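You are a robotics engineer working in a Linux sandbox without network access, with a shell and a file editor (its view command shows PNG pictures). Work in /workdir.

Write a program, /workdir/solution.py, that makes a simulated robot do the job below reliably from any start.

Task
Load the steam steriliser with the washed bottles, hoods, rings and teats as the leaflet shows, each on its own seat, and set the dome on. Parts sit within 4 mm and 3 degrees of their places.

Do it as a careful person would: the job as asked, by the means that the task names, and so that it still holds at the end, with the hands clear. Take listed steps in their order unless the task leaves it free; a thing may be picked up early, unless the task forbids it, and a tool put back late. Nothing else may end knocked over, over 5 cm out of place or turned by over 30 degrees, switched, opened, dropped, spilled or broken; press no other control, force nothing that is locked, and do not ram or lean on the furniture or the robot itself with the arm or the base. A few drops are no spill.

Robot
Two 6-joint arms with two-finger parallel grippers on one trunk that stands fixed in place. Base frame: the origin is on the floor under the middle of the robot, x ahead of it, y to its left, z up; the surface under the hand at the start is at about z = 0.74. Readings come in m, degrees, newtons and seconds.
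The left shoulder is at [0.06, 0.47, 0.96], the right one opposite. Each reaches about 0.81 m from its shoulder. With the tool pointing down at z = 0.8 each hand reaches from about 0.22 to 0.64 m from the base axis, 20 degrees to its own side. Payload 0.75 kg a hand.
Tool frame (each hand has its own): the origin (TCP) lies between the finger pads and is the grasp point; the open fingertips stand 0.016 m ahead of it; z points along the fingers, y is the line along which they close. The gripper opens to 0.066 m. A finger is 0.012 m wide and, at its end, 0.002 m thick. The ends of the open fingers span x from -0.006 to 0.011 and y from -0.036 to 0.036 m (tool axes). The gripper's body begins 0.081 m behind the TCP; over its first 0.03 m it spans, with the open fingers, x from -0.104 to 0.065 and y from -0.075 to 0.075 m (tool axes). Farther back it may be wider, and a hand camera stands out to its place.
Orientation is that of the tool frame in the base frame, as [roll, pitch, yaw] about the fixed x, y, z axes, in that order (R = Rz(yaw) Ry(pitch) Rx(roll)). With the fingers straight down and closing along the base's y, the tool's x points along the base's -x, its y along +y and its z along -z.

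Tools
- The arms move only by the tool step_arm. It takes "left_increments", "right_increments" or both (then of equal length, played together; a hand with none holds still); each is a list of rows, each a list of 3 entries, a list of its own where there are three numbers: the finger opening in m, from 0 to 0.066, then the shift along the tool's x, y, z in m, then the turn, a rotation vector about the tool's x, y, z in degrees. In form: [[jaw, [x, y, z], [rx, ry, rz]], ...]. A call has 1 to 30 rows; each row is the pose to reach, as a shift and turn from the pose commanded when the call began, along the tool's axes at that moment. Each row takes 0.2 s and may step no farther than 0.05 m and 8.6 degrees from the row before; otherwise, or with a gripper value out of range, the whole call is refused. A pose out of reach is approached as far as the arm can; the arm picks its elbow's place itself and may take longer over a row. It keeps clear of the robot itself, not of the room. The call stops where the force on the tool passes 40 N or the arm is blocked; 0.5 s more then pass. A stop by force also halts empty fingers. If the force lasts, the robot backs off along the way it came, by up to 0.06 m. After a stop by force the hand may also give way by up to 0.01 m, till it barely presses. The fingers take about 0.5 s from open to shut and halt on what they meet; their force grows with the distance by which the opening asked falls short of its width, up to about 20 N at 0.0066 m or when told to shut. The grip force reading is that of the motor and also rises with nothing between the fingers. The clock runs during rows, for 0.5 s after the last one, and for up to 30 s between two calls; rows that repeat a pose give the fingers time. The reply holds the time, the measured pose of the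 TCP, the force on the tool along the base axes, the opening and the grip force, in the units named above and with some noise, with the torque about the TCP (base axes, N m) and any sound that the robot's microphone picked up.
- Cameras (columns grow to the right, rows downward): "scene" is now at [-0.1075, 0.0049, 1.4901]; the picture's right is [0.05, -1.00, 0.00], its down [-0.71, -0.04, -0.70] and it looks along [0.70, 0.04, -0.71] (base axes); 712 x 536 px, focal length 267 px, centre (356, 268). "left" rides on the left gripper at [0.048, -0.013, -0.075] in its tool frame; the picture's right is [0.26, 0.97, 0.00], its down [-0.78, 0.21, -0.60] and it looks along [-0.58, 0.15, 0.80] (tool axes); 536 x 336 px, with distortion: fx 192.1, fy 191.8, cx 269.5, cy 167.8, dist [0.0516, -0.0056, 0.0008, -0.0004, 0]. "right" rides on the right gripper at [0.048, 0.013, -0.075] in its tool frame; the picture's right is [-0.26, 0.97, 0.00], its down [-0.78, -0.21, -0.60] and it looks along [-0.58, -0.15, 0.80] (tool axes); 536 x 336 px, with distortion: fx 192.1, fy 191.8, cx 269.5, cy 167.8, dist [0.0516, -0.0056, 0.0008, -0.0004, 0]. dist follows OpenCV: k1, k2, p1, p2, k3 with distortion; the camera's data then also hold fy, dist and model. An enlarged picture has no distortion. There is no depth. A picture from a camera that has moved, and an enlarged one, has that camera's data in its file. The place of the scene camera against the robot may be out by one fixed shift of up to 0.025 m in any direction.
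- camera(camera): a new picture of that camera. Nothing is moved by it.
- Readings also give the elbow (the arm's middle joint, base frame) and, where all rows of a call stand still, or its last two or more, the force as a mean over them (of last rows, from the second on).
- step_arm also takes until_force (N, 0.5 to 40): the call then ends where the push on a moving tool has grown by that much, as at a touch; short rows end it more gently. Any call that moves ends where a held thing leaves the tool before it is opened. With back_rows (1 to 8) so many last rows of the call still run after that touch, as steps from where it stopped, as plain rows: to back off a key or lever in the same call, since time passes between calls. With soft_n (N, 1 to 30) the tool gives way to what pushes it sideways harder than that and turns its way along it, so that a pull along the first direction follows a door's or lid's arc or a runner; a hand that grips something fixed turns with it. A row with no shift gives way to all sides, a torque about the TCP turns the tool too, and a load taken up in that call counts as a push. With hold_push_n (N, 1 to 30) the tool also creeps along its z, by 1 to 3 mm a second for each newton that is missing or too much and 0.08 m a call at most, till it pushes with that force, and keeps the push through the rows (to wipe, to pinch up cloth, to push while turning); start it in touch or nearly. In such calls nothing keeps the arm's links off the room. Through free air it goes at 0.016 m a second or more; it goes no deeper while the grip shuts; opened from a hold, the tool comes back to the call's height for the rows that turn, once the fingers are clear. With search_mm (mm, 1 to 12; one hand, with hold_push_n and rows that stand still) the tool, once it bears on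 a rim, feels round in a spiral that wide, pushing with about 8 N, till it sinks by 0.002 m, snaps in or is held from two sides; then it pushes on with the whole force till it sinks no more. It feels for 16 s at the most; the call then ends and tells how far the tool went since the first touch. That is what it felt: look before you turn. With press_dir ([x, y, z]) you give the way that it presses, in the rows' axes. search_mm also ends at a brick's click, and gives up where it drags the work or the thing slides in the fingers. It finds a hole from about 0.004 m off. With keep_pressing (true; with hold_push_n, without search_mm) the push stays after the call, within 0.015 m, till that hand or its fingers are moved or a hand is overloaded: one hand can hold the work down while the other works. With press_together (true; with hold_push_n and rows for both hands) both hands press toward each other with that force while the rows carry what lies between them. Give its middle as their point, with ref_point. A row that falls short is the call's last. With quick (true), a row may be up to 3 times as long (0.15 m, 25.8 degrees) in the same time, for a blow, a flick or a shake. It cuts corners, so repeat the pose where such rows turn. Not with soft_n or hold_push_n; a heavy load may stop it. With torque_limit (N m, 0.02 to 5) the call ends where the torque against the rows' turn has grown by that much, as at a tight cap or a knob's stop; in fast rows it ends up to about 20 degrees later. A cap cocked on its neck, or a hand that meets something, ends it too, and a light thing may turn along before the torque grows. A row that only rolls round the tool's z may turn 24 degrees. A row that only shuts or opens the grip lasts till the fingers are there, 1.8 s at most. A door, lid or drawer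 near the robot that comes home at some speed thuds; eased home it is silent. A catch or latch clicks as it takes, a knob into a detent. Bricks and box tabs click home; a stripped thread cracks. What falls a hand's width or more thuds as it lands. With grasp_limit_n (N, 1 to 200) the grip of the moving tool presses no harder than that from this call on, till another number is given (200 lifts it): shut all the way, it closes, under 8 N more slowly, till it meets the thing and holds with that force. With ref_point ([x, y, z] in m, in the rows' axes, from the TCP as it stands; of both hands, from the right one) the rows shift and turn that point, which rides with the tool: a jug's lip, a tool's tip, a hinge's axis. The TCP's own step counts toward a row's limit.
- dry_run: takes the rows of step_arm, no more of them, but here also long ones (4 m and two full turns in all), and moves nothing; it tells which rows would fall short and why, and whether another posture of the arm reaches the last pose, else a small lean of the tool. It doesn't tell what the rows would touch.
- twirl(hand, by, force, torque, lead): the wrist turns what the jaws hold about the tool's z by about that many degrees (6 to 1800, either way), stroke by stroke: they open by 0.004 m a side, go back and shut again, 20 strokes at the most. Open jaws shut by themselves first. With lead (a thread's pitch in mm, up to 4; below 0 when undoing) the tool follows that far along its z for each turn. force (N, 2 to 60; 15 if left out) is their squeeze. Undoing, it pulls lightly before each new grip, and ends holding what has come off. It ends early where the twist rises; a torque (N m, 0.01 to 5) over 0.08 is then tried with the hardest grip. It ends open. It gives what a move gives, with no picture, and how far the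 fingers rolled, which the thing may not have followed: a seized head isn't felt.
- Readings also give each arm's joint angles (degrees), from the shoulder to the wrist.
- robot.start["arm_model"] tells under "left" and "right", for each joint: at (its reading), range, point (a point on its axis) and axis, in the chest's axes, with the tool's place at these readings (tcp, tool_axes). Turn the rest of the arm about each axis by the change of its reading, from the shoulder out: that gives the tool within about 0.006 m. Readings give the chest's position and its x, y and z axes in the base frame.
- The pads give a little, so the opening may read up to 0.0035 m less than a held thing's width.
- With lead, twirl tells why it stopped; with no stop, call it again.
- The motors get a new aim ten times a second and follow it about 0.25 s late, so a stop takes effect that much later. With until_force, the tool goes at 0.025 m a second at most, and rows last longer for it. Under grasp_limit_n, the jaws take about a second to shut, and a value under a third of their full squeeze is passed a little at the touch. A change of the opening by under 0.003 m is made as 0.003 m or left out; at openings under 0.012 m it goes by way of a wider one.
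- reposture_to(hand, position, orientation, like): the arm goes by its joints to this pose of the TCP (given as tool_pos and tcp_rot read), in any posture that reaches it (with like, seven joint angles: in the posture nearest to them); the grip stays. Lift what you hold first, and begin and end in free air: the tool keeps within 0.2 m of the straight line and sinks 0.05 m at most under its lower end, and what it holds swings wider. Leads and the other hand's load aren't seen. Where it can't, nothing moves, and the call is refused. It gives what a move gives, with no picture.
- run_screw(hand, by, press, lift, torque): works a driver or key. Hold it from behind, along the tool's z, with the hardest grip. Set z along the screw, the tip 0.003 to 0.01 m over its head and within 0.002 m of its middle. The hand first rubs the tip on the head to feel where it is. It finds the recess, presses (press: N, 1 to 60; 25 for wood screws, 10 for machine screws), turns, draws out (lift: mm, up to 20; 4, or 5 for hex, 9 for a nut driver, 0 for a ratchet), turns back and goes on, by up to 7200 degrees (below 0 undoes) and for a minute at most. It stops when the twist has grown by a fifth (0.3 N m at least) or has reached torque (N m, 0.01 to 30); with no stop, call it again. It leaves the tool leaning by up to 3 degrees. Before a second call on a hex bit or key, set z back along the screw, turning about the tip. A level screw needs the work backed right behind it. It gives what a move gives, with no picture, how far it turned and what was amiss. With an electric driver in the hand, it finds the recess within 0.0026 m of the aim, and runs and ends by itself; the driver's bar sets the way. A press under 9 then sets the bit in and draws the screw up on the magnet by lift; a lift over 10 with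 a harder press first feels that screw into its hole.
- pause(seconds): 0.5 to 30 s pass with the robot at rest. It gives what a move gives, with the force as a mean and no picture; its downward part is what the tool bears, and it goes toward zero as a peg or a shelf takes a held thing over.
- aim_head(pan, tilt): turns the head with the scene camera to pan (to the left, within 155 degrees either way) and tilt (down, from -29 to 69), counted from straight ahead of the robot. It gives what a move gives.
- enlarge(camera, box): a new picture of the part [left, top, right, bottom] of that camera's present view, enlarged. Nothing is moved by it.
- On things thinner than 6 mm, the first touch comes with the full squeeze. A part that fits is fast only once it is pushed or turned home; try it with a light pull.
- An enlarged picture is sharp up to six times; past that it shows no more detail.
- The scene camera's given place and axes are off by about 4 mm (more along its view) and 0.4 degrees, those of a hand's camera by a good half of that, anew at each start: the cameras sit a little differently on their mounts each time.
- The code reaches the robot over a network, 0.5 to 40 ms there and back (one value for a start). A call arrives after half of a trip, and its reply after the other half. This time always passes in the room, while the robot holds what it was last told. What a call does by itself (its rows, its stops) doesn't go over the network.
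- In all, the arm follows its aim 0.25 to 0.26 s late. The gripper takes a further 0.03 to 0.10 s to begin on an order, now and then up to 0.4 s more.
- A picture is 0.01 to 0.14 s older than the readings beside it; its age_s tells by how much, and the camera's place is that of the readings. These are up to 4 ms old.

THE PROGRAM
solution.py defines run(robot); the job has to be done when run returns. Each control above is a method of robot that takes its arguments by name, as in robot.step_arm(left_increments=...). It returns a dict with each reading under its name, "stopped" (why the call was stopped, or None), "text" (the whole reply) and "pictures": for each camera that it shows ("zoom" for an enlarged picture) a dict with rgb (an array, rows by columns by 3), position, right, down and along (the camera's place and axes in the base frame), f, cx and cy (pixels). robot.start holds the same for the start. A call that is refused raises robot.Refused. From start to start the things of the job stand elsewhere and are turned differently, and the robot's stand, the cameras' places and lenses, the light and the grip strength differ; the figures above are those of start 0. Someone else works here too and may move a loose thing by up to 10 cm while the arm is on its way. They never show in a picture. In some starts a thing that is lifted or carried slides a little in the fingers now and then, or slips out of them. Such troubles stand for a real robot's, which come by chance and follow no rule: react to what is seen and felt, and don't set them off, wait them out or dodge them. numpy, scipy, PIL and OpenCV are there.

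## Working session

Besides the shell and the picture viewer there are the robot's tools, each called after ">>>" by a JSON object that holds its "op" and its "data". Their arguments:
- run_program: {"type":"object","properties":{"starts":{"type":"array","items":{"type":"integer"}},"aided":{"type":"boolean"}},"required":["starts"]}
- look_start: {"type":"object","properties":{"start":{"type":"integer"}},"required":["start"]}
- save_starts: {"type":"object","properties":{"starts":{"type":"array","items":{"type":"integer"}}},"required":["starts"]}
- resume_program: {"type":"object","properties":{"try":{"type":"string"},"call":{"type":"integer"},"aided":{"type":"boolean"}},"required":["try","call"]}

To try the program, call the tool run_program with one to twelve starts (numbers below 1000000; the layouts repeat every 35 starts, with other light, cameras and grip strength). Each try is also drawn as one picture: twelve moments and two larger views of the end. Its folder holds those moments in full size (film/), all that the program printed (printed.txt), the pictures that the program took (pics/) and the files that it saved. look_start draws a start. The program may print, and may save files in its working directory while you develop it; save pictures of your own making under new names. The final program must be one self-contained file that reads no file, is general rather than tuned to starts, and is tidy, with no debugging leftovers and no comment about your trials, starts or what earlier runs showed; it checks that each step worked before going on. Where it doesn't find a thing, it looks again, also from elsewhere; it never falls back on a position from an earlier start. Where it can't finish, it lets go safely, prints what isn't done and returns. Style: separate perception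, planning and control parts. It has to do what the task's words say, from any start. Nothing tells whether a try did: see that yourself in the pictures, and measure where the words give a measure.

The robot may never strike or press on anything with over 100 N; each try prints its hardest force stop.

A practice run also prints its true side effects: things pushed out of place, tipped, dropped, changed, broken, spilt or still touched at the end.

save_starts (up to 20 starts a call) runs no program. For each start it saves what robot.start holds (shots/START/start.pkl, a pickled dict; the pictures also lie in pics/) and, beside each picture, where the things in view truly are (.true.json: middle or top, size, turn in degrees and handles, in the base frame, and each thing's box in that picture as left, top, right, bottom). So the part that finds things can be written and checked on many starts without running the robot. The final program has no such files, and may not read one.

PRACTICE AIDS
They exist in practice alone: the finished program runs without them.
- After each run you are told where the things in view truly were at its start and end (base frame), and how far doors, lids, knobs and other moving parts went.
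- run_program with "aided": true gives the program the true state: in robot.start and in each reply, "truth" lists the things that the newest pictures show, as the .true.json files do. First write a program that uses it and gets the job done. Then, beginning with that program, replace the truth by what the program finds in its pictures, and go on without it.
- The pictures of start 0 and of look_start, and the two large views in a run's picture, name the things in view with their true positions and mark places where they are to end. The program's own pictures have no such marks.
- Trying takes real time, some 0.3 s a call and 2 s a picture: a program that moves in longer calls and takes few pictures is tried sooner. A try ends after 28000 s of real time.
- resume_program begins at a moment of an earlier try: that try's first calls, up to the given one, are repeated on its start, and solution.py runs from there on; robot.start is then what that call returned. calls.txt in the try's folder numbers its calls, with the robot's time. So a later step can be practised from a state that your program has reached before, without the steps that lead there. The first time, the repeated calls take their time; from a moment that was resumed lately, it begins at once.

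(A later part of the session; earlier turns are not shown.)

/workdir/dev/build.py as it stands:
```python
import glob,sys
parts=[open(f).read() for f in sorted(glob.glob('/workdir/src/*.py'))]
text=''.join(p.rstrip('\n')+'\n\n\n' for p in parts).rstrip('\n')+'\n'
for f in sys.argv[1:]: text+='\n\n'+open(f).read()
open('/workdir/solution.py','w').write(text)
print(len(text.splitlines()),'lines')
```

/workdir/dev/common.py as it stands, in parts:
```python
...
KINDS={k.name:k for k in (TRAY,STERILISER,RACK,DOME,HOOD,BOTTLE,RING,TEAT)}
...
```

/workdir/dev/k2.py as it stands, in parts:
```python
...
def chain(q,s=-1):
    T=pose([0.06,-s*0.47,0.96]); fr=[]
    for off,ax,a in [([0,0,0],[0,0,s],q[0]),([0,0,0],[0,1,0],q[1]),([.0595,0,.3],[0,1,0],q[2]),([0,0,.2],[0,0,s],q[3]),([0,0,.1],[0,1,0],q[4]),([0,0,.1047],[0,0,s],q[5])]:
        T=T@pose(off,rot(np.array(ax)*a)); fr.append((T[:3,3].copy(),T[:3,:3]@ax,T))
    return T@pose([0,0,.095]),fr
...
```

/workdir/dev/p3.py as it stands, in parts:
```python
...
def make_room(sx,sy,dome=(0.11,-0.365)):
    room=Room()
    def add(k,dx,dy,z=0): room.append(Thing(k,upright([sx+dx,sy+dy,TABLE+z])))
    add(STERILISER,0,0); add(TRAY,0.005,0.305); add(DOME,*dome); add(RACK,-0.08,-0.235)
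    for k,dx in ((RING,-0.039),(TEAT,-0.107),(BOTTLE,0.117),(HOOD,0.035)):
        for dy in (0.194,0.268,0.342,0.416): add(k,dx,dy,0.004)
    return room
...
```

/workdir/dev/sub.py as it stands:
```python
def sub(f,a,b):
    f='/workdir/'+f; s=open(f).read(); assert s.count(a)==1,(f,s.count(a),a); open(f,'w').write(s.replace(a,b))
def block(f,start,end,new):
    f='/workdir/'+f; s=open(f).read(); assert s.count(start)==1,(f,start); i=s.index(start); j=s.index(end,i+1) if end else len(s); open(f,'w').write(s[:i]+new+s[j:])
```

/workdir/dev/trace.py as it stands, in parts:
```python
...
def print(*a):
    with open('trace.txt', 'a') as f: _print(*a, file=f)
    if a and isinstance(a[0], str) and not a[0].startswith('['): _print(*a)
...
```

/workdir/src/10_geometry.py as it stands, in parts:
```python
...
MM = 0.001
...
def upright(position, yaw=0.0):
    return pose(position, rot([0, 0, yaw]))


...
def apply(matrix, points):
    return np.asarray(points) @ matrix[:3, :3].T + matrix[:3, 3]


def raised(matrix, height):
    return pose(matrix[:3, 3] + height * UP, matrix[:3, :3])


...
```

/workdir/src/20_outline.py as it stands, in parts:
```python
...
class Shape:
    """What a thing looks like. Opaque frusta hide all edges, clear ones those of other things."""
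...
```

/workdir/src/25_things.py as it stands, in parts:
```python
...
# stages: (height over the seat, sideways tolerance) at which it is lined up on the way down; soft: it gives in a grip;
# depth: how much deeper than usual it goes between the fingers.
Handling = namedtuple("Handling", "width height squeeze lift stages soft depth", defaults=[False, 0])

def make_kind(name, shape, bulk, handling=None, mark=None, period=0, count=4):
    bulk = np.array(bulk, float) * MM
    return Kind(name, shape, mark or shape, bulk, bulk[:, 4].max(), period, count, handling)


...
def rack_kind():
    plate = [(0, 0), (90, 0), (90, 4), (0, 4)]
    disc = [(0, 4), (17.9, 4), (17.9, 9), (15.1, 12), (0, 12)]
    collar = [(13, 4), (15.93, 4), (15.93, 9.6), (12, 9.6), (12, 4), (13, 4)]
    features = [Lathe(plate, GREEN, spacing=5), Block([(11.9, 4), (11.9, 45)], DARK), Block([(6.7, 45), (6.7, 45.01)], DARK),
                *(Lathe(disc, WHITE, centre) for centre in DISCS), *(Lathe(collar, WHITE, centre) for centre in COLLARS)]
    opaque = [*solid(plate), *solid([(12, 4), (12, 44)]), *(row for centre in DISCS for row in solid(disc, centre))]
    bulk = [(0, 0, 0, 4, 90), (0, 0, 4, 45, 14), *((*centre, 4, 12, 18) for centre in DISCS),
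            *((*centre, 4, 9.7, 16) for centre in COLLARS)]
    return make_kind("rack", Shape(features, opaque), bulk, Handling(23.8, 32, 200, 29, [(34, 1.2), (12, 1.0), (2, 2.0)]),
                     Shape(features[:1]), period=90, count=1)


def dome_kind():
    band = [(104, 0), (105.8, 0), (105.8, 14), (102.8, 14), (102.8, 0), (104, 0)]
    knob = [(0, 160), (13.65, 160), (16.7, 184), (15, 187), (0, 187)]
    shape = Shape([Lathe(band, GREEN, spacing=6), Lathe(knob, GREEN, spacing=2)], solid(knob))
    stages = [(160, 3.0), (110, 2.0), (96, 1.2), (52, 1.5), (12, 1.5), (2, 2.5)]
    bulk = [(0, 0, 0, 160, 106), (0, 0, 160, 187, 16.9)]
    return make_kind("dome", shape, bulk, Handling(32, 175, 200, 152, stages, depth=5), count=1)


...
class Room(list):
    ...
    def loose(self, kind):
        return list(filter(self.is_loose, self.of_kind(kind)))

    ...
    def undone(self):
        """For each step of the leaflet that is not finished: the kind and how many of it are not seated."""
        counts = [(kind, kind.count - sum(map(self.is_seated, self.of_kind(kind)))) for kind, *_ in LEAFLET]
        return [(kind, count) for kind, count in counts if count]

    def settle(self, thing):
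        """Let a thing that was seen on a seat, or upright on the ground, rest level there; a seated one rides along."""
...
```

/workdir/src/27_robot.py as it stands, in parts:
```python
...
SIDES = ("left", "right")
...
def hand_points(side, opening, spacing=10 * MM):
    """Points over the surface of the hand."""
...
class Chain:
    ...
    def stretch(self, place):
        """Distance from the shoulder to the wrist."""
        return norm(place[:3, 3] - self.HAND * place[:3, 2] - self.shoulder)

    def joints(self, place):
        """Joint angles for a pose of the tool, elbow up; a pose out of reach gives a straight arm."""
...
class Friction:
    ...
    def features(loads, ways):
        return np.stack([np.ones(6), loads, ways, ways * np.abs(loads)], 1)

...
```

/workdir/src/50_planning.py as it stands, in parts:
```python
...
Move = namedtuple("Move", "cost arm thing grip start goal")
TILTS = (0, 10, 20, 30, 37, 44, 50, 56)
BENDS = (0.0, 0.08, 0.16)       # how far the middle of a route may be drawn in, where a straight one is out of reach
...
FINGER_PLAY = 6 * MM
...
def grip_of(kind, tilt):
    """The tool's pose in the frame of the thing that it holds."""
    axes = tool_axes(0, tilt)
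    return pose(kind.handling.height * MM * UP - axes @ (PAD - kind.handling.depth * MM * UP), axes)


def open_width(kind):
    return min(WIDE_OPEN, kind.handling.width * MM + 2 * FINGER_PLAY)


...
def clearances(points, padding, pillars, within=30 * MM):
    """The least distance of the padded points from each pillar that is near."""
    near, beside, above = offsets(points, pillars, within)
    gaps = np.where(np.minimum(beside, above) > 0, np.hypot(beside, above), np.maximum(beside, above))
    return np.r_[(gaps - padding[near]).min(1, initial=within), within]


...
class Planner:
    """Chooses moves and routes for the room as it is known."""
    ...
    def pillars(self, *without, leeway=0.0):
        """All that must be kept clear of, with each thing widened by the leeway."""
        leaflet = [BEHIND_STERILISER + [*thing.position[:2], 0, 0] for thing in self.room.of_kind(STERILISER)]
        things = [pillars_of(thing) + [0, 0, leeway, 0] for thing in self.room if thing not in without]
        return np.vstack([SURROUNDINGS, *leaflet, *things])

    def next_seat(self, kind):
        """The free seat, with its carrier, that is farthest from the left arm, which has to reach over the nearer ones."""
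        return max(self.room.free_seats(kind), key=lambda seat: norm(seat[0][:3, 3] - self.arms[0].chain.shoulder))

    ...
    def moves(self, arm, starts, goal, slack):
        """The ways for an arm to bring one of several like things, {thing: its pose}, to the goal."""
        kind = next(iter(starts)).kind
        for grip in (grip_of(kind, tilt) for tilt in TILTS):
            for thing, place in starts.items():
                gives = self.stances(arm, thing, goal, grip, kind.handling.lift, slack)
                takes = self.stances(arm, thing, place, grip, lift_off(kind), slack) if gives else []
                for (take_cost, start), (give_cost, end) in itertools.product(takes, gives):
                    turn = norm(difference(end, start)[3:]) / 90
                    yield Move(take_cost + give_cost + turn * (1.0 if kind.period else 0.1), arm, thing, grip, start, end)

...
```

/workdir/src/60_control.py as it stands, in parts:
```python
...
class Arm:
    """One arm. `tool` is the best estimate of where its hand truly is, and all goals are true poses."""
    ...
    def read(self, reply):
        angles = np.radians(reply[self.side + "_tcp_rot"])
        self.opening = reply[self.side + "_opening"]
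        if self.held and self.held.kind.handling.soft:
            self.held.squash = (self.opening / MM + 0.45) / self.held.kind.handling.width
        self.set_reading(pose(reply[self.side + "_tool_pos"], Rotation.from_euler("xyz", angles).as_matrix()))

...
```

```bash
cd /workdir && cat > dev/p4.py <<'E'
import sys; A=sys.argv[1:]; sys.argv=sys.argv[:1]
exec(open('/workdir/dev/p3.py').read())
sx,sy=map(float,A[0].split(',')); kind=KINDS[A[1]]; side=A[2]; nth=int(A[3]) if len(A)>3 else 0
if len(A)>4: FINGER_PLAY=float(A[4])*MM
room=make_room(sx,sy); arms=[Arm(R,s) for s in SIDES]; P=Planner(arms,room); arm=arms[SIDES.index(side)]
while room.undone()[0][0] is not kind or nth:
    k=room.undone()[0][0]; nth-=k is kind; t=room.loose(k)[0]; t.local=P.next_seat(k)[0]; room.settle(t)
seat=P.next_seat(kind)[0]; thing=room.loose(kind)[0]; print(seat[:3,3])
hand=hand_points(arm.side,open_width(kind)); padding=np.interp(hand[:,2],[-80*MM,10*MM],[4*MM,0]); pil=P.pillars(thing)
for tilt in (37,44,50,53,56,59,62):
    grip=grip_of(kind,tilt); row=[]
    for yaw in np.arange(-130,131,2.5):
        if kind.period and yaw%90: continue
        turned=seat@upright([0,0,0],yaw); ends=[raised(turned@grip,l*MM) for l in (0,kind.handling.lift+10)]
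        st=max(arm.chain.stretch(e) for e in ends); g=clearances(apply(ends[0],hand),padding,pil).min()*1000
        if st<0.606 and g>-4: row.append('%.1f: s%.0f j%.0f g%.1f'%(yaw,st*1000,arm.chain.joints(ends[0])[1],g))
    print(tilt,' | '.join(row))
E
for a in "0.526,0.05 hood left 0" "0.541,0.035 hood left 0" "0.541,0.035 hood left 0 3"; do echo "== $a"; python3 dev/p4.py $a; done
```

```text
== 0.526,0.05 hood left 0
[0.5974 0.05   0.8002]
37 
44 -90.0: s605 j73 g2.1 | -87.5: s599 j68 g-0.3 | -85.0: s594 j65 g-2.7
50 -92.5: s604 j73 g5.3 | -90.0: s597 j69 g5.5 | -87.5: s591 j66 g3.4 | -85.0: s585 j64 g1.2 | -82.5: s579 j62 g-1.1 | -80.0: s574 j60 g-3.4
53 -92.5: s601 j72 g5.3 | -90.0: s594 j68 g6.9 | -87.5: s588 j66 g4.8 | -85.0: s581 j63 g2.7 | -82.5: s575 j61 g0.6 | -80.0: s569 j60 g-1.8
56 -95.0: s605 j78 g3.2 | -92.5: s598 j71 g5.4 | -90.0: s591 j68 g7.5 | -87.5: s585 j65 g6.1 | -85.0: s578 j63 g4.1 | -82.5: s572 j61 g1.9 | -80.0: s565 j60 g-0.2 | -77.5: s559 j58 g-2.6
59 -95.0: s604 j77 g3.1 | -92.5: s596 j71 g3.3 | -90.0: s589 j68 g3.3 | -87.5: s582 j65 g3.3 | -85.0: s575 j63 g3.3 | -82.5: s569 j61 g3.2 | -80.0: s562 j60 g1.0 | -77.5: s556 j58 g-1.1 | -75.0: s550 j57 g-3.6
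62 -95.0: s603 j76 g-1.8 | -92.5: s595 j71 g-1.8 | -90.0: s587 j68 g-1.9 | -87.5: s580 j66 g-1.9 | -85.0: s573 j64 g-2.0 | -82.5: s566 j62 g-2.0 | -80.0: s559 j60 g-2.0 | -77.5: s553 j59 g-2.0 | -75.0: s547 j57 g-2.2
== 0.541,0.035 hood left 0
[0.6124 0.035  0.8002]
37 
44 
50 -85.0: s605 j75 g1.2 | -82.5: s599 j70 g-1.1 | -80.0: s594 j67 g-3.4
53 -85.0: s601 j72 g2.7 | -82.5: s595 j69 g0.6 | -80.0: s589 j66 g-1.8
56 -87.5: s605 j77 g6.1 | -85.0: s598 j71 g4.1 | -82.5: s592 j68 g1.9 | -80.0: s585 j66 g-0.2 | -77.5: s579 j64 g-2.6
59 -87.5: s602 j75 g3.3 | -85.0: s595 j71 g3.3 | -82.5: s589 j68 g3.2 | -80.0: s582 j65 g1.0 | -77.5: s576 j63 g-1.1 | -75.0: s570 j62 g-3.6
62 -87.5: s600 j74 g-1.9 | -85.0: s593 j70 g-2.0 | -82.5: s586 j68 g-2.0 | -80.0: s579 j65 g-2.0 | -77.5: s573 j64 g-2.0 | -75.0: s567 j62 g-2.2
== 0.541,0.035 hood left 0 3
[0.6124 0.035  0.8002]
37 
44 
50 -85.0: s605 j75 g3.5 | -82.5: s599 j70 g1.2 | -80.0: s594 j67 g-1.2 | -77.5: s588 j65 g-3.6
53 -85.0: s601 j72 g5.1 | -82.5: s595 j69 g2.9 | -80.0: s589 j66 g0.7 | -77.5: s584 j64 g-1.8
56 -87.5: s605 j77 g6.7 | -85.0: s598 j71 g6.4 | -82.5: s592 j68 g4.4 | -80.0: s585 j66 g2.1 | -77.5: s579 j64 g-0.1 | -75.0: s574 j62 g-2.5
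59 -87.5: s602 j75 g3.3 | -85.0: s595 j71 g3.3 | -82.5: s589 j68 g3.3 | -80.0: s582 j65 g3.3 | -77.5: s576 j63 g1.3 | -75.0: s570 j62 g-1.1 | -72.5: s564 j60 g-3.4
62 -87.5: s600 j74 g-1.9 | -85.0: s593 j70 g-2.0 | -82.5: s586 j68 g-2.0 | -80.0: s579 j65 g-2.0 | -77.5: s573 j64 g-2.0 | -75.0: s567 j62 g-2.0 | -72.5: s561 j60 g-2.2
```

```bash
cd /workdir && python3 - <<'E'
exec(open('/workdir/dev/sub.py').read())
P='src/50_planning.py'; T='src/25_things.py'
sub(P,"TILTS = (0, 10, 20, 30, 37, 44, 50, 56)","TILTS = (0, 10, 20, 30, 37, 44, 50, 56, 59)")
sub(P,"for grip in (grip_of(kind, tilt) for tilt in TILTS):","for grip in (grip_of(kind, tilt) for tilt in TILTS if tilt <= kind.handling.flattest):")
sub(T,"# depth: how much deeper than usual it goes between the fingers.","# depth: how much deeper than usual it goes between the fingers; flattest: the tilt up to which the hand stays clear of it.")
sub(T,'"width height squeeze lift stages soft depth", defaults=[False, 0])','"width height squeeze lift stages soft depth flattest", defaults=[False, 0, 90])')
sub(T,"stages, depth=5)","stages, depth=5, flattest=56)")
E
(python3 dev/p3.py 0.526,0.05 0.476,0.05 0.426,0.1 0.376,0.05 0.476,0.1 0.376,0.15 0.426,0.15 > /tmp/o1.txt & python3 dev/p3.py 0.541,0.035 0.546,0.05 0.536,0.04 > /tmp/o2.txt; wait; cat /tmp/o1.txt /tmp/o2.txt); python3 dev/build.py dev/hooks.py dev/trace.py
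```

```text
0.526 0.05 hoL56 hoL50 hoL30 hoL30 boL44 boL37 boL37 boL30 raR59 riL50 riL50 riL10 riL20 teL37 teL30 teL20 teL10 doR30 doL56
0.476 0.05 hoL56 hoL50 hoL30 hoL30 boL30 boL30 boL30 boL20 raR44 riL37 riL37 riL10 riL10 teL30 teL20 teL20 teL0 doR56
0.426 0.1 hoL56 hoL20 hoL30 hoL37 boL20 boL20 boL20 boL20 raL37 riL10 riL20 riL10 riL0 teL30 teL0 teL0 teL0 doR56
0.376 0.05 hoL56 hoL20 hoL37 hoL44 boL20 boL20 boL20 boL20 raR30 riL10 riL20 riL10 riL10 teL20 teL0 teL0 teL0 doR44
0.476 0.1 hoL56 hoL44 hoL30 hoL30 boL30 boL30 boL20 boL20 raR59 riL37 riL30 riL10 riL10 teL20 teL10 teL10 teL0 doR20 doL44
0.376 0.15 hoL20 hoL20 hoL30 hoL37 boL10 boL20 boL20 boL20 raL20 riL0 riL0 riL10 riL0 teL0 teL0 teL0 teL0 doR20 doL30
0.426 0.15 hoL10 hoL20 hoL30 hoL30 boL10 boL20 boL20 boL10 raL30 riL0 riL0 riL0 riL10 teL0 teL0 teL0 teL0 doR20 doL30
0.541 0.035 hoL59 hoL56 hoL30 hoL30 boL44 boL44 boL37 boL30 raR10 raL37 riL44 riL50 riL20 riL20 teL44 teL30 teL30 teL20 doR30 doL56
0.546 0.05 hoL59 hoL50 hoL30 hoL30 boL44 boL44 boL37 boL30 raR10 raL50 riL44 riL50 riL20 riL20 teL44 teL30 teL30 teL20 doR30 doL56
0.536 0.04 hoL59 hoL50 hoL30 hoL30 boL44 boL37 boL37 boL30 raR59 riL50 riL50 riL20 riL20 teL44 teL30 teL30 teL20 doR30 doL56
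1914 lines
```

```bash
cd /workdir && grep -h "PICK rack" runs/02[4-9]_*/trace.txt runs/03*/trace.txt | awk '{print $5,$7}' | sort | uniq -c; grep -h "PICK dome" runs/02[4-9]_*/trace.txt runs/03*/trace.txt | awk '{print $5,$7}' | sort | uniq -c; grep "PICK rack" runs/031_start8[34]/trace.txt runs/028_start75/trace.txt
```

```text
      1 left 10
      2 left 20
      9 left 30
     14 left 37
      9 right 30
      2 right 37
      5 right 44
      2 right 56
      2 left 37
      7 left 44
      4 left 50
      2 right 20
     14 right 30
      9 right 44
      5 right 50
     11 right 56
runs/031_start83/trace.txt:[306 389s] PICK rack right tilt 56 yaws 90 90 (0.382 -0.128 0.740) -> (0.463 0.107 0.898)
runs/031_start84/trace.txt:[302 383s] PICK rack left tilt 37 yaws -90 -90 (0.386 -0.126 0.740) -> (0.472 0.097 0.898)
runs/028_start75/trace.txt:[251 328s] PICK rack right tilt 56 yaws 91 90 (0.384 -0.129 0.740) -> (0.470 0.111 0.898)
```

```bash
cd /workdir && python3 - <<'E'
exec(open('/workdir/dev/sub.py').read())
T='src/25_things.py'
sub(T,'''    return make_kind("rack", Shape(features, opaque), bulk, Handling(23.8, 32, 200, 29, [(34, 1.2), (12, 1.0), (2, 2.0)]),
                     Shape(features[:1]), period=90, count=1)''','''    handling = Handling(23.8, 32, 200, 29, [(34, 1.2), (12, 1.0), (2, 2.0)], flattest=56)
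    return make_kind("rack", Shape(features, opaque), bulk, handling, Shape(features[:1]), period=90, count=1)''')
E
python3 dev/p3.py 0.526,0.05 0.476,0.1; python3 dev/build.py dev/hooks.py dev/trace.py
```

```text
0.526 0.05 hoL56 hoL50 hoL30 hoL30 boL44 boL37 boL37 boL30 raR20 raL44 riL50 riL50 riL10 riL20 teL37 teL30 teL20 teL10 doR30 doL56
0.476 0.1 hoL56 hoL44 hoL30 hoL30 boL30 boL30 boL20 boL20 raR56 riL37 riL30 riL10 riL10 teL20 teL10 teL10 teL0 doR20 doL44
1914 lines
```

>>> {"op": "run_program", "data": {"starts": [21,56,91,126]}}

```text
start 21: the program ran to its end; ended at 1179 s after 926 calls; force stops 1, the hardest at 44 N; side effects: none; picture: runs/034_start21/film.png
truly, at the start (base frame, m): steam steriliser middle [0.526, 0.05, 0.832], turned -90.0 degrees; purple washed hood middle [0.561, 0.466, 0.767], turned -90.0 degrees; purple washed ring middle [0.487, 0.466, 0.754], turned -90.0 degrees; purple washed bottle middle [0.643, 0.392, 0.79], turned 90.0 degrees; amber teat middle [0.419, 0.466, 0.765], turned -90.0 degrees; purple washed hood middle [0.561, 0.392, 0.767], turned -90.0 degrees; purple washed ring middle [0.487, 0.392, 0.754], turned -90.0 degrees; amber teat middle [0.419, 0.392, 0.765], turned -90.0 degrees; purple washed bottle middle [0.643, 0.466, 0.79], turned 90.0 degrees; purple washed bottle middle [0.643, 0.318, 0.79], turned 90.0 degrees; purple washed hood middle [0.561, 0.318, 0.767], turned -90.0 degrees; purple washed ring middle [0.487, 0.318, 0.754], turned -90.0 degrees; upper rack middle [0.436, -0.175, 0.762], turned -88.0 degrees; amber teat middle [0.419, 0.318, 0.765], turned -90.0 degrees; purple washed bottle middle [0.643, 0.244, 0.79], turned 90.0 degrees; purple washed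 hood middle [0.561, 0.244, 0.767], turned -90.0 degrees
truly, at the end (base frame, m): steam steriliser middle [0.523, 0.053, 0.832], turned -93.0 degrees; purple washed hood middle [0.596, 0.048, 0.823], turned -105.0 degrees; purple washed ring middle [0.588, 0.048, 0.912], turned -88.0 degrees; amber teat middle [0.475, 0.01, 0.925], turned -99.0 degrees; purple washed hood middle [0.518, -0.018, 0.823], turned -52.0 degrees; purple washed ring middle [0.521, -0.01, 0.912], turned 37.0 degrees; amber teat middle [0.568, 0.004, 0.925], turned -137.0 degrees; purple washed bottle middle [0.571, -0.001, 0.846], turned 91.0 degrees; purple washed bottle middle [0.469, 0.005, 0.846], turned 112.0 degrees; purple washed ring middle [0.528, 0.115, 0.912], turned -10.0 degrees; upper rack middle [0.524, 0.052, 0.921], turned -93.0 degrees; amber teat middle [0.572, 0.095, 0.925], turned -144.0 degrees; purple washed bottle middle [0.476, 0.106, 0.846], turned 86.0 degrees; purple washed hood middle [0.453, 0.058, 0.823], turned -43.0 degrees; steriliser dome middle [0.523, 0.053, 0.893], turned -51.0 degrees; purple washed ring middle [0.461, 0.056, 0.912], turned -58.0 degrees
Setback: a loose thing is not seen where it was, and may be in the way.
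Setback: the left arm was stopped: stopped in row 6 (left hand): the force on the tool passed its limit at 44 N (the readings are from after the stop); the commanded pose is now the measured one.
Setback: a loose thing is not seen where it was, and may be in the way.
Setback: the teat is not seen in the hand.
Setback: the teat is not seen in the hand.
Setback: the teat is not seen in the hand.
Setback: the teat is not seen in the hand.
Setback: the teat is not seen to sit where it was put.
The steriliser is loaded and its dome is on.
NOTE 67 stopped in row 6 (left hand): the force on the tool passed its limit at 44 N (the readings are from after the stop); the commanded pose is now the measured one []
END [926 1179s] real 1548

start 56: the program ran to its end; ended at 932 s after 743 calls; force stops 0; side effects: none; picture: runs/034_start56/film.png
truly, at the start (base frame, m): steam steriliser middle [0.526, 0.05, 0.832], turned -90.0 degrees; purple washed hood middle [0.561, 0.466, 0.767], turned -90.0 degrees; purple washed ring middle [0.487, 0.466, 0.754], turned -90.0 degrees; purple washed bottle middle [0.643, 0.392, 0.79], turned 90.0 degrees; amber teat middle [0.419, 0.466, 0.765], turned -90.0 degrees; purple washed hood middle [0.561, 0.392, 0.767], turned -90.0 degrees; purple washed ring middle [0.487, 0.392, 0.754], turned -90.0 degrees; amber teat middle [0.419, 0.392, 0.765], turned -90.0 degrees; purple washed bottle middle [0.643, 0.466, 0.79], turned 90.0 degrees; purple washed bottle middle [0.643, 0.318, 0.79], turned 90.0 degrees; purple washed hood middle [0.561, 0.318, 0.767], turned -90.0 degrees; purple washed ring middle [0.487, 0.318, 0.754], turned -90.0 degrees; upper rack middle [0.436, -0.175, 0.762], turned -88.0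 degrees; amber teat middle [0.419, 0.318, 0.765], turned -90.0 degrees; purple washed bottle middle [0.643, 0.244, 0.79], turned 90.0 degrees; purple washed hood middle [0.561, 0.244, 0.767], turned -90.0 degrees
truly, at the end (base frame, m): steam steriliser middle [0.526, 0.05, 0.832], turned -90.0 degrees; purple washed ring middle [0.589, 0.05, 0.912], turned -85.0 degrees; amber teat middle [0.479, 0.096, 0.925], turned -74.0 degrees; purple washed hood middle [0.527, -0.021, 0.823], turned -55.0 degrees; purple washed ring middle [0.526, -0.013, 0.912], turned -44.0 degrees; amber teat middle [0.571, 0.005, 0.925], turned -135.0 degrees; purple washed bottle middle [0.475, 0.0, 0.846], turned 116.0 degrees; purple washed hood middle [0.526, 0.122, 0.823], turned -130.0 degrees; purple washed ring middle [0.525, 0.113, 0.912], turned -89.0 degrees; upper rack middle [0.525, 0.05, 0.921], turned 1.0 degrees; amber teat middle [0.571, 0.097, 0.925], turned -144.0 degrees; purple washed bottle middle [0.476, 0.101, 0.846], turned 80.0 degrees; purple washed hood middle [0.455, 0.051, 0.823], turned -40.0 degrees; steriliser dome middle [0.525, 0.05, 0.893], turned -93.0 degrees; purple washed ring middle [0.464, 0.05, 0.912], turned -99.0 degrees; amber teat middle [0.481, 0.003, 0.925], turned -145.0 degrees
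Setback: a loose thing is not seen where it was, and may be in the way.
The steriliser is loaded and its dome is on.
END [743 932s] real 1201

start 91: the program ran to its end; ended at 903 s after 705 calls; force stops 0; side effects: none; picture: runs/034_start91/film.png
truly, at the start (base frame, m): steam steriliser middle [0.526, 0.05, 0.832], turned -90.0 degrees; purple washed hood middle [0.561, 0.466, 0.767], turned -90.0 degrees; purple washed ring middle [0.487, 0.466, 0.754], turned -90.0 degrees; purple washed bottle middle [0.643, 0.392, 0.79], turned 90.0 degrees; amber teat middle [0.419, 0.466, 0.765], turned -90.0 degrees; purple washed hood middle [0.561, 0.392, 0.767], turned -90.0 degrees; purple washed ring middle [0.487, 0.392, 0.754], turned -90.0 degrees; amber teat middle [0.419, 0.392, 0.765], turned -90.0 degrees; purple washed bottle middle [0.643, 0.466, 0.79], turned 90.0 degrees; purple washed bottle middle [0.643, 0.318, 0.79], turned 90.0 degrees; purple washed hood middle [0.561, 0.318, 0.767], turned -90.0 degrees; purple washed ring middle [0.487, 0.318, 0.754], turned -90.0 degrees; upper rack middle [0.436, -0.175, 0.762], turned -88.0 degrees; amber teat middle [0.419, 0.318, 0.765], turned -90.0 degrees; purple washed bottle middle [0.643, 0.244, 0.79], turned 90.0 degrees; purple washed hood middle [0.561, 0.244, 0.767], turned -90.0 degrees
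truly, at the end (base frame, m): steam steriliser middle [0.526, 0.05, 0.832], turned -90.0 degrees; purple washed ring middle [0.589, 0.049, 0.912], turned -85.0 degrees; amber teat middle [0.48, 0.004, 0.925], turned -100.0 degrees; purple washed hood middle [0.526, -0.023, 0.823], turned -56.0 degrees; purple washed ring middle [0.527, -0.013, 0.912], turned 45.0 degrees; amber teat middle [0.571, 0.004, 0.925], turned -129.0 degrees; purple washed bottle middle [0.475, -0.001, 0.846], turned 115.0 degrees; purple washed hood middle [0.527, 0.122, 0.823], turned -131.0 degrees; purple washed ring middle [0.525, 0.112, 0.912], turned -90.0 degrees; upper rack middle [0.525, 0.05, 0.921], turned -90.0 degrees; amber teat middle [0.571, 0.096, 0.925], turned -140.0 degrees; purple washed bottle middle [0.475, 0.102, 0.846], turned 80.0 degrees; purple washed hood middle [0.456, 0.05, 0.823], turned -40.0 degrees; steriliser dome middle [0.526, 0.049, 0.893], turned -95.0 degrees; purple washed ring middle [0.462, 0.049, 0.912], turned -60.0 degrees; amber teat middle [0.48, 0.096, 0.925], turned -25.0 degrees
Setback: the right arm was stopped: stopped in row 11 (right hand): the held thing left the tool; the commanded pose is now the measured one.
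The steriliser is loaded and its dome is on.
NOTE 580 stopped in row 11 (right hand): the held thing left the tool; the commanded pose is now the measured one []
END [705 903s] real 1180

start 126: the program ran to its end; ended at 1123 s after 914 calls; force stops 0; side effects: none; picture: runs/034_start126/film.png
truly, at the start (base frame, m): steam steriliser middle [0.526, 0.05, 0.832], turned -90.0 degrees; purple washed hood middle [0.561, 0.466, 0.767], turned -90.0 degrees; purple washed ring middle [0.487, 0.466, 0.754], turned -90.0 degrees; purple washed bottle middle [0.643, 0.392, 0.79], turned 90.0 degrees; amber teat middle [0.419, 0.466, 0.765], turned -90.0 degrees; purple washed hood middle [0.561, 0.392, 0.767], turned -90.0 degrees; purple washed ring middle [0.487, 0.392, 0.754], turned -90.0 degrees; amber teat middle [0.419, 0.392, 0.765], turned -90.0 degrees; purple washed bottle middle [0.643, 0.466, 0.79], turned 90.0 degrees; purple washed bottle middle [0.643, 0.318, 0.79], turned 90.0 degrees; purple washed hood middle [0.561, 0.318, 0.767], turned -90.0 degrees; purple washed ring middle [0.487, 0.318, 0.754], turned -90.0 degrees; upper rack middle [0.436, -0.175, 0.762], turned -88.0 degrees; amber teat middle [0.419, 0.318, 0.765], turned -90.0 degrees; purple washed bottle middle [0.643, 0.244, 0.79], turned 90.0 degrees; purple washed hood middle [0.561, 0.244, 0.767], turned -90.0 degrees
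truly, at the end (base frame, m): steam steriliser middle [0.525, 0.051, 0.832], turned -90.0 degrees; purple washed ring middle [0.589, 0.05, 0.912], turned -86.0 degrees; amber teat middle [0.48, 0.006, 0.925], turned -103.0 degrees; purple washed hood middle [0.526, -0.02, 0.823], turned -55.0 degrees; purple washed ring middle [0.525, -0.01, 0.912], turned 44.0 degrees; amber teat middle [0.572, 0.096, 0.925], turned -153.0 degrees; purple washed bottle middle [0.475, 0.002, 0.846], turned 110.0 degrees; purple washed hood middle [0.527, 0.122, 0.823], turned -135.0 degrees; purple washed ring middle [0.526, 0.115, 0.912], turned -90.0 degrees; upper rack middle [0.525, 0.051, 0.921], turned -91.0 degrees; amber teat middle [0.572, 0.006, 0.925], turned -132.0 degrees; purple washed bottle middle [0.476, 0.102, 0.846], turned 74.0 degrees; purple washed hood middle [0.455, 0.051, 0.823], turned -40.0 degrees; steriliser dome middle [0.525, 0.05, 0.893], turned -69.0 degrees; purple washed ring middle [0.463, 0.052, 0.912], turned -60.0 degrees; amber teat middle [0.48, 0.098, 0.925], turned -100.0 degrees
Setback: the hood does not go to its place in this grip.
Setback: a loose thing is not seen where it was, and may be in the way.
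Setback: the teat is not seen in the hand.
Setback: the teat is not seen in the hand.
Setback: the teat is not where it was.
Setback: the teat is not where it was.
The steriliser is loaded and its dome is on.
END [914 1123s] real 1608
```

```bash
cd /workdir && sed -n 1,80p runs/034_start21/trace.txt | cut -c1-200
```

```text
[1 5s]   travel l True sigma 21.8 left (0.7 0.3 2.0 1.3 0.1 0.3)
[2 11s]   travel r True sigma 21.6 left (2.9 1.1 2.8 -1.3 -0.3 -0.3)
[8 11s]   refit steriliser  scene True sup 0.90 n 988 chi 0.4 (-0.1 -0.2 0.1 -0.2 -0.0 -0.1) sd (0.5 0.1 0.4 0.1 0.1 0.1)
[8 11s] SURVEY 20 
[9 22s]   travel l True sigma 26.5 left (1.0 0.9 -36.4 -0.1 1.1 0.6)
[10 22s] LOCK (0.75 0.75 0.75 0.75 0.75 0.75 0.75 0.75 0.75 0.75 0.24 0.23 0.39)
[10 22s]   orient l True sup 0.75 n 1789 chi 2.0 (8.6 -2.5 6.0 2.3 1.0 -4.2) sd (0.2 0.3 0.3 0.0 0.1 0.0)
[10 22s] PICK hood left tilt 59 yaws -85 -80 (0.571 0.456 0.744) -> (0.605 0.039 0.800)
[11 32s]   travel l True sigma 14.8 left (-1.0 10.3 -68.7 0.3 -0.7 0.6)
[12 32s]   orient l True sup 0.66 n 1326 chi 1.0 (-2.1 4.1 3.1 -0.0 -0.3 -0.7) sd (0.3 0.1 0.2 0.0 0.1 0.0)
[13 34s]   travel l True sigma 1.3 left (1.0 2.4 -34.3 0.3 -0.1 0.4)
[14 34s]   orient l True sup 0.65 n 1120 chi 0.8 (-0.2 0.2 0.5 0.0 0.0 -0.0) sd (0.2 0.1 0.1 0.0 0.1 0.0)
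[14 34s] SETBACK a loose thing is not seen where it was, and may be in the way
Setback: a loose thing is not seen where it was, and may be in the way.
[15 39s]   travel l True sigma 6.4 left (2.1 -1.8 1.6 0.9 -0.3 -0.5)
[21 39s] SURVEY 20 ste 0.90/0.90 0.0|tra 0.91/0.87 0.7|dom 0.95/0.96 0.3|rac 0.79/0.79 0.0|rin 0.93/0.94 0.1|rin 0.93/0.93 0.0|rin 0.96/0.96 0.0|rin 0.91/0.92 0.0|tea 0.84/0.88 0.1|tea 0.81/0.81 0.0|t
[21 39s] PICK hood left tilt 56 yaws -85 -85 (0.571 0.456 0.744) -> (0.604 0.039 0.800)
[22 47s]   travel l True sigma 0.9 left (-0.9 4.7 -56.9 -0.2 -0.0 0.2)
[23 47s]   orient l True sup 0.65 n 1194 chi 1.0 (0.1 -0.1 0.0 0.1 -0.0 0.0) sd (0.2 0.1 0.2 0.0 0.1 0.0)
[24 49s]   travel l True sigma 1.0 left (-2.2 6.7 -29.3 -0.2 0.3 1.1)
[25 49s]   orient l True sup 0.62 n 1037 chi 0.8 (0.1 0.0 -0.2 -0.0 -0.0 -0.1) sd (0.2 0.1 0.1 0.0 0.1 0.0)
[25 49s]   refit hood   True sup 0.70 n 32 chi 0.1 (0.2 0.2 0.1 0.0 0.0 0.0) sd (0.2 0.4 0.7)
[26 52s]   travel l True sigma 2.9 left (0.2 3.2 -46.1 -0.2 -0.3 0.2)
[27 52s]   orient l True sup 0.65 n 788 chi 1.6 (0.8 1.7 -2.9 0.0 -0.3 0.1) sd (0.2 0.2 0.1 0.0 0.0 0.0)
[28 53s]   bring 1 calls, z 78.9 left (0.5 1.7 0.3 0.1 -0.1 0.4) F [1.2, 0.6, 1.1] jaw 61.1
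[29 55s]   bring 1 calls, z 35.7 left (-0.2 1.2 0.2 0.0 0.1 0.1) F [-5.3, -2.3, 2.4] jaw 61.1
[30 55s]   orient l True sup 0.71 n 301 chi 0.9 (-0.2 -0.0 -0.3 -0.0 0.1 -0.1) sd (0.2 0.3 0.1 0.1 0.1 0.0)
[30 55s]   refit hood   True sup 0.80 n 35 chi 0.4 (-0.3 0.4 0.1 0.0 0.0 0.0) sd (0.2 0.5 0.3)
[32 58s]   bring 2 calls, z 35.8 left (0.0 -1.1 1.0 -0.2 -0.5 -0.8) F [7.2, 2.5, -5.3] jaw 61.1
[33 59s]   jaw 0 {'grasp_limit_n': 10} -> 0.048 9.1
[35 61s]   orient l True sup 0.74 n 378 chi 1.1 (0.1 -0.1 0.1 0.0 -0.1 0.1) sd (0.2 0.2 0.1 0.1 0.0 0.0)
[35 61s]   inhand hood True  sup 0.80 chi 3.1 (0.2 2.2 -0.6 0.2 0.6 -0.4) sup 0.80 chi 1.8 (0.3 2.0 -1.0 0.2 0.5 -0.9) n 44 sq 1.000
[36 61s]   carrier ste 0.90/0.90 0.0 (-0.0 0.0 0.0 0.0 0.0 0.0)
[38 69s]   travel l True sigma 6.2 left (-2.6 -4.4 -150.7 -0.3 0.2 -0.6)
[39 69s]   carrier ste 0.90/0.90 0.0 (0.0 0.0 0.0 0.0 0.0 0.0)
[40 71s]   travel l True sigma 6.1 left (-1.4 -1.7 -124.8 -0.2 0.3 0.3)
[41 71s]   orient l True sup 0.70 n 188 chi 1.2 (0.1 2.8 -0.5 0.0 -0.2 0.4) sd (0.5 1.0 0.4 0.1 0.1 0.1)
[41 71s]   inhand hood True  sup 0.70 chi 3.1 (0.1 2.4 -0.3 -0.1 0.5 -0.0) sup 0.61 chi 1.5 (0.6 1.5 -2.4 0.3 1.0 -0.9) n 44 sq 1.000
[41 71s] PUT hood  grip error (-1.0 2.5 0.4 0.3 0.3 0.8)
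[42 72s]   bring 1 calls, z 184.5 left (-0.6 0.1 -2.2 0.1 0.2 0.1) F [-9.5, 4.9, -0.1] jaw 48.0
[46 79s]   bring 4 calls, z 71.2 left (1.4 0.7 0.0 0.1 -0.2 0.1) F [11.3, -4.6, -4.6] jaw 48.0
[47 79s]   orient l True sup 0.65 n 195 chi 1.5 (0.6 0.8 0.5 -0.1 0.0 0.3) sd (0.1 0.2 0.1 0.1 0.1 0.1)
[47 79s]   inhand hood True SLID sup 0.46 chi 0.8 (0.1 0.6 -0.2 -0.1 0.2 0.2) sup 0.85 chi 1.1 (0.8 0.6 -2.7 0.7 0.9 -1.3) n 26 sq 1.000
[49 81s]   bring 2 calls, z 71.2 left (-0.5 0.4 -1.0 0.0 -0.3 -0.3) F [-9.9, 4.5, 3.1] jaw 48.0
[50 81s]   orient l True sup 0.63 n 160 chi 1.1 (0.3 0.1 0.1 -0.0 0.0 -0.0) sd (0.1 0.2 0.1 0.1 0.1 0.1)
[50 81s]   inhand hood True  sup 0.67 chi 0.3 (-0.0 0.1 0.0 0.1 -0.1 -0.1) sup 0.67 chi 0.2 (-0.1 -0.2 -0.2 0.4 -0.5 -0.6) n 30 sq 1.000
[54 86s]   bring 4 calls, z 61.7 left (0.6 0.8 -1.2 0.0 -0.0 0.2) F [-0.8, -0.3, 3.9] jaw 48.4
[55 86s]   orient l True sup 0.63 n 147 chi 1.1 (-0.3 -0.2 0.1 -0.0 -0.1 -0.0) sd (0.1 0.2 0.1 0.1 0.1 0.1)
[55 86s]   inhand hood True SLID sup 0.08 chi 0.9 (-0.6 -0.1 -0.1 -0.1 -0.0 0.2) sup 0.85 chi 0.9 (0.3 -0.3 -2.6 0.3 7.3 -0.5) n 25 sq 1.000
[59 90s]   bring 4 calls, z 61.7 left (-0.5 0.1 -2.3 0.3 -0.4 -0.3) F [-1.1, 2.9, 12.8] jaw 48.4
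[60 90s]   orient l True sup 0.56 n 122 chi 1.0 (-0.7 0.1 -0.0 0.1 -0.1 -0.1) sd (0.1 0.2 0.1 0.1 0.1 0.1)
[60 90s]   inhand hood True SLID sup 0.42 chi 2.1 (-1.1 0.3 -0.6 -0.2 1.0 0.6) sup 1.00 chi 0.8 (0.9 -0.5 -2.2 0.2 6.4 -0.5) n 24 sq 1.000
[64 98s]   bring 4 calls, z 61.7 left (-7.3 -2.8 -14.8 0.9 1.2 -0.5) F [-6.9, 7.7, 31.4] jaw 48.4
[65 98s]   orient l False sup 0.26 n 48 chi 1.2 (0.1 0.8 0.6 0.0 -0.1 0.0) sd (0.2 0.4 0.1 0.2 0.1 0.2)
[65 98s]   inhand hood True  sup 0.77 chi 0.6 (-0.2 0.3 0.0 0.1 0.1 -0.2) sup 0.89 chi 1.0 (-0.6 1.2 1.5 0.2 0.0 -0.2) n 44 sq 1.000
[67 101s] SETBACK the left arm was stopped: stopped in row 6 (left hand): the force on the tool passed its limit at 44 N (the readings are from after the stop); the commanded pose is now the measured 
Setback: the left arm was stopped: stopped in row 6 (left hand): the force on the tool passed its limit at 44 N (the readings are from after the stop); the commanded pose is now the measured one.
[69 109s]   travel l True sigma 1.5 left (10.6 13.0 -83.9 0.5 0.2 2.4)
[72 113s]   bring 3 calls, z 88.2 left (-0.2 -0.2 0.0 -0.0 0.3 0.1) F [1.6, 0.5, -3.7] jaw 48.4
[74 117s]   bring 2 calls, z 5.7 left (-2.0 6.3 -1.7 -0.1 0.3 0.5) F [-2.1, -4.4, 7.9] jaw 48.4
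[75 119s]   jaw 0.061 {} -> 0.0614 0.0
[76 125s]   travel l True sigma 3.4 left (5.9 -5.1 3.4 0.2 -0.4 -1.5)
[82 125s] SURVEY 20 ste 0.91/0.91 0.0|tra 0.91/0.84 0.1|dom 0.95/0.95 0.0|rac 0.79/0.79 0.0|rin 0.93/0.93 0.0|rin 0.94/0.94 0.0|rin 0.97/0.96 0.0|rin 0.93/0.93 0.0|tea 0.85/0.85 0.0|tea 0.79/0.80 0.0|
[82 125s] PICK hood left tilt 56 yaws -76 -88 (0.574 0.445 0.747) -> (0.602 0.039 0.800)
[83 133s]   travel l True sigma 1.3 left (-0.6 9.0 -46.2 -0.2 0.2 1.6)
[84 133s]   orient l True sup 0.64 n 972 chi 1.2 (-0.8 -0.7 0.5 0.2 0.1 0.0) sd (0.2 0.1 0.2 0.0 0.1 0.0)
[85 135s]   travel l True sigma 0.7 left (1.0 -3.3 -22.2 0.3 -0.2 -0.2)
[86 135s]   orient l True sup 0.66 n 889 chi 0.9 (-0.3 -0.0 0.0 -0.0 0.0 -0.0) sd (0.2 0.1 0.1 0.0 0.1 0.0)
[86 135s]   refit hood   True sup 0.70 n 31 chi 1.4 (2.3 3.5 -0.2 0.0 0.0 0.0) sd (0.3 0.5 0.7)
[87 137s]   travel l True sigma 1.3 left (-0.6 0.8 -42.9 0.0 -0.0 0.5)
[88 137s]   orient l True sup 0.67 n 690 chi 0.7 (-0.2 -0.1 -0.5 0.0 -0.0 0.1) sd (0.2 0.2 0.1 0.0 0.0 0.0)
[89 138s]   bring 1 calls, z 80.9 left (-0.3 -0.2 -1.3 0.1 0.2 0.3) F [6.8, 2.0, -4.3] jaw 61.4
[93 144s]   bring 4 calls, z 38.4 left (1.1 -1.4 -1.0 0.3 -0.5 -0.4) F [1.2, -0.1, -4.2] jaw 61.4
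[94 144s]   orient l True sup 0.64 n 319 chi 1.5 (0.3 -0.2 -0.6 -0.1 0.1 -0.0) sd (0.2 0.3 0.1 0.1 0.0 0.0)
[94 144s]   refit hood   True sup 0.73 n 32 chi 1.9 (-0.2 1.3 -1.4 0.0 0.0 0.0) sd (0.2 0.7 0.3)
[95 146s]   bring 1 calls, z 37.0 left (-0.8 0.3 -0.1 -0.3 0.4 0.1) F [-4.0, -1.1, 2.6] jaw 61.4
[96 148s]   jaw 0 {'grasp_limit_n': 10} -> 0.0487 8.8
[98 149s]   orient l True sup 0.63 n 313 chi 0.9 (-0.1 0.0 0.2 0.0 -0.0 -0.0) sd (0.1 0.2 0.1 0.1 0.0 0.0)
[98 149s]   inhand hood True  sup 0.68 chi 2.3 (0.3 1.2 -0.1 0.6 -0.2 -0.9) sup 0.80 chi 1.6 (-0.0 1.5 0.6 1.0 -0.6 -1.2) n 44 sq 1.000
[99 149s]   carrier ste 0.91/0.91 0.0 (0.0 0.0 0.0 0.0 0.0 -0.0)
```

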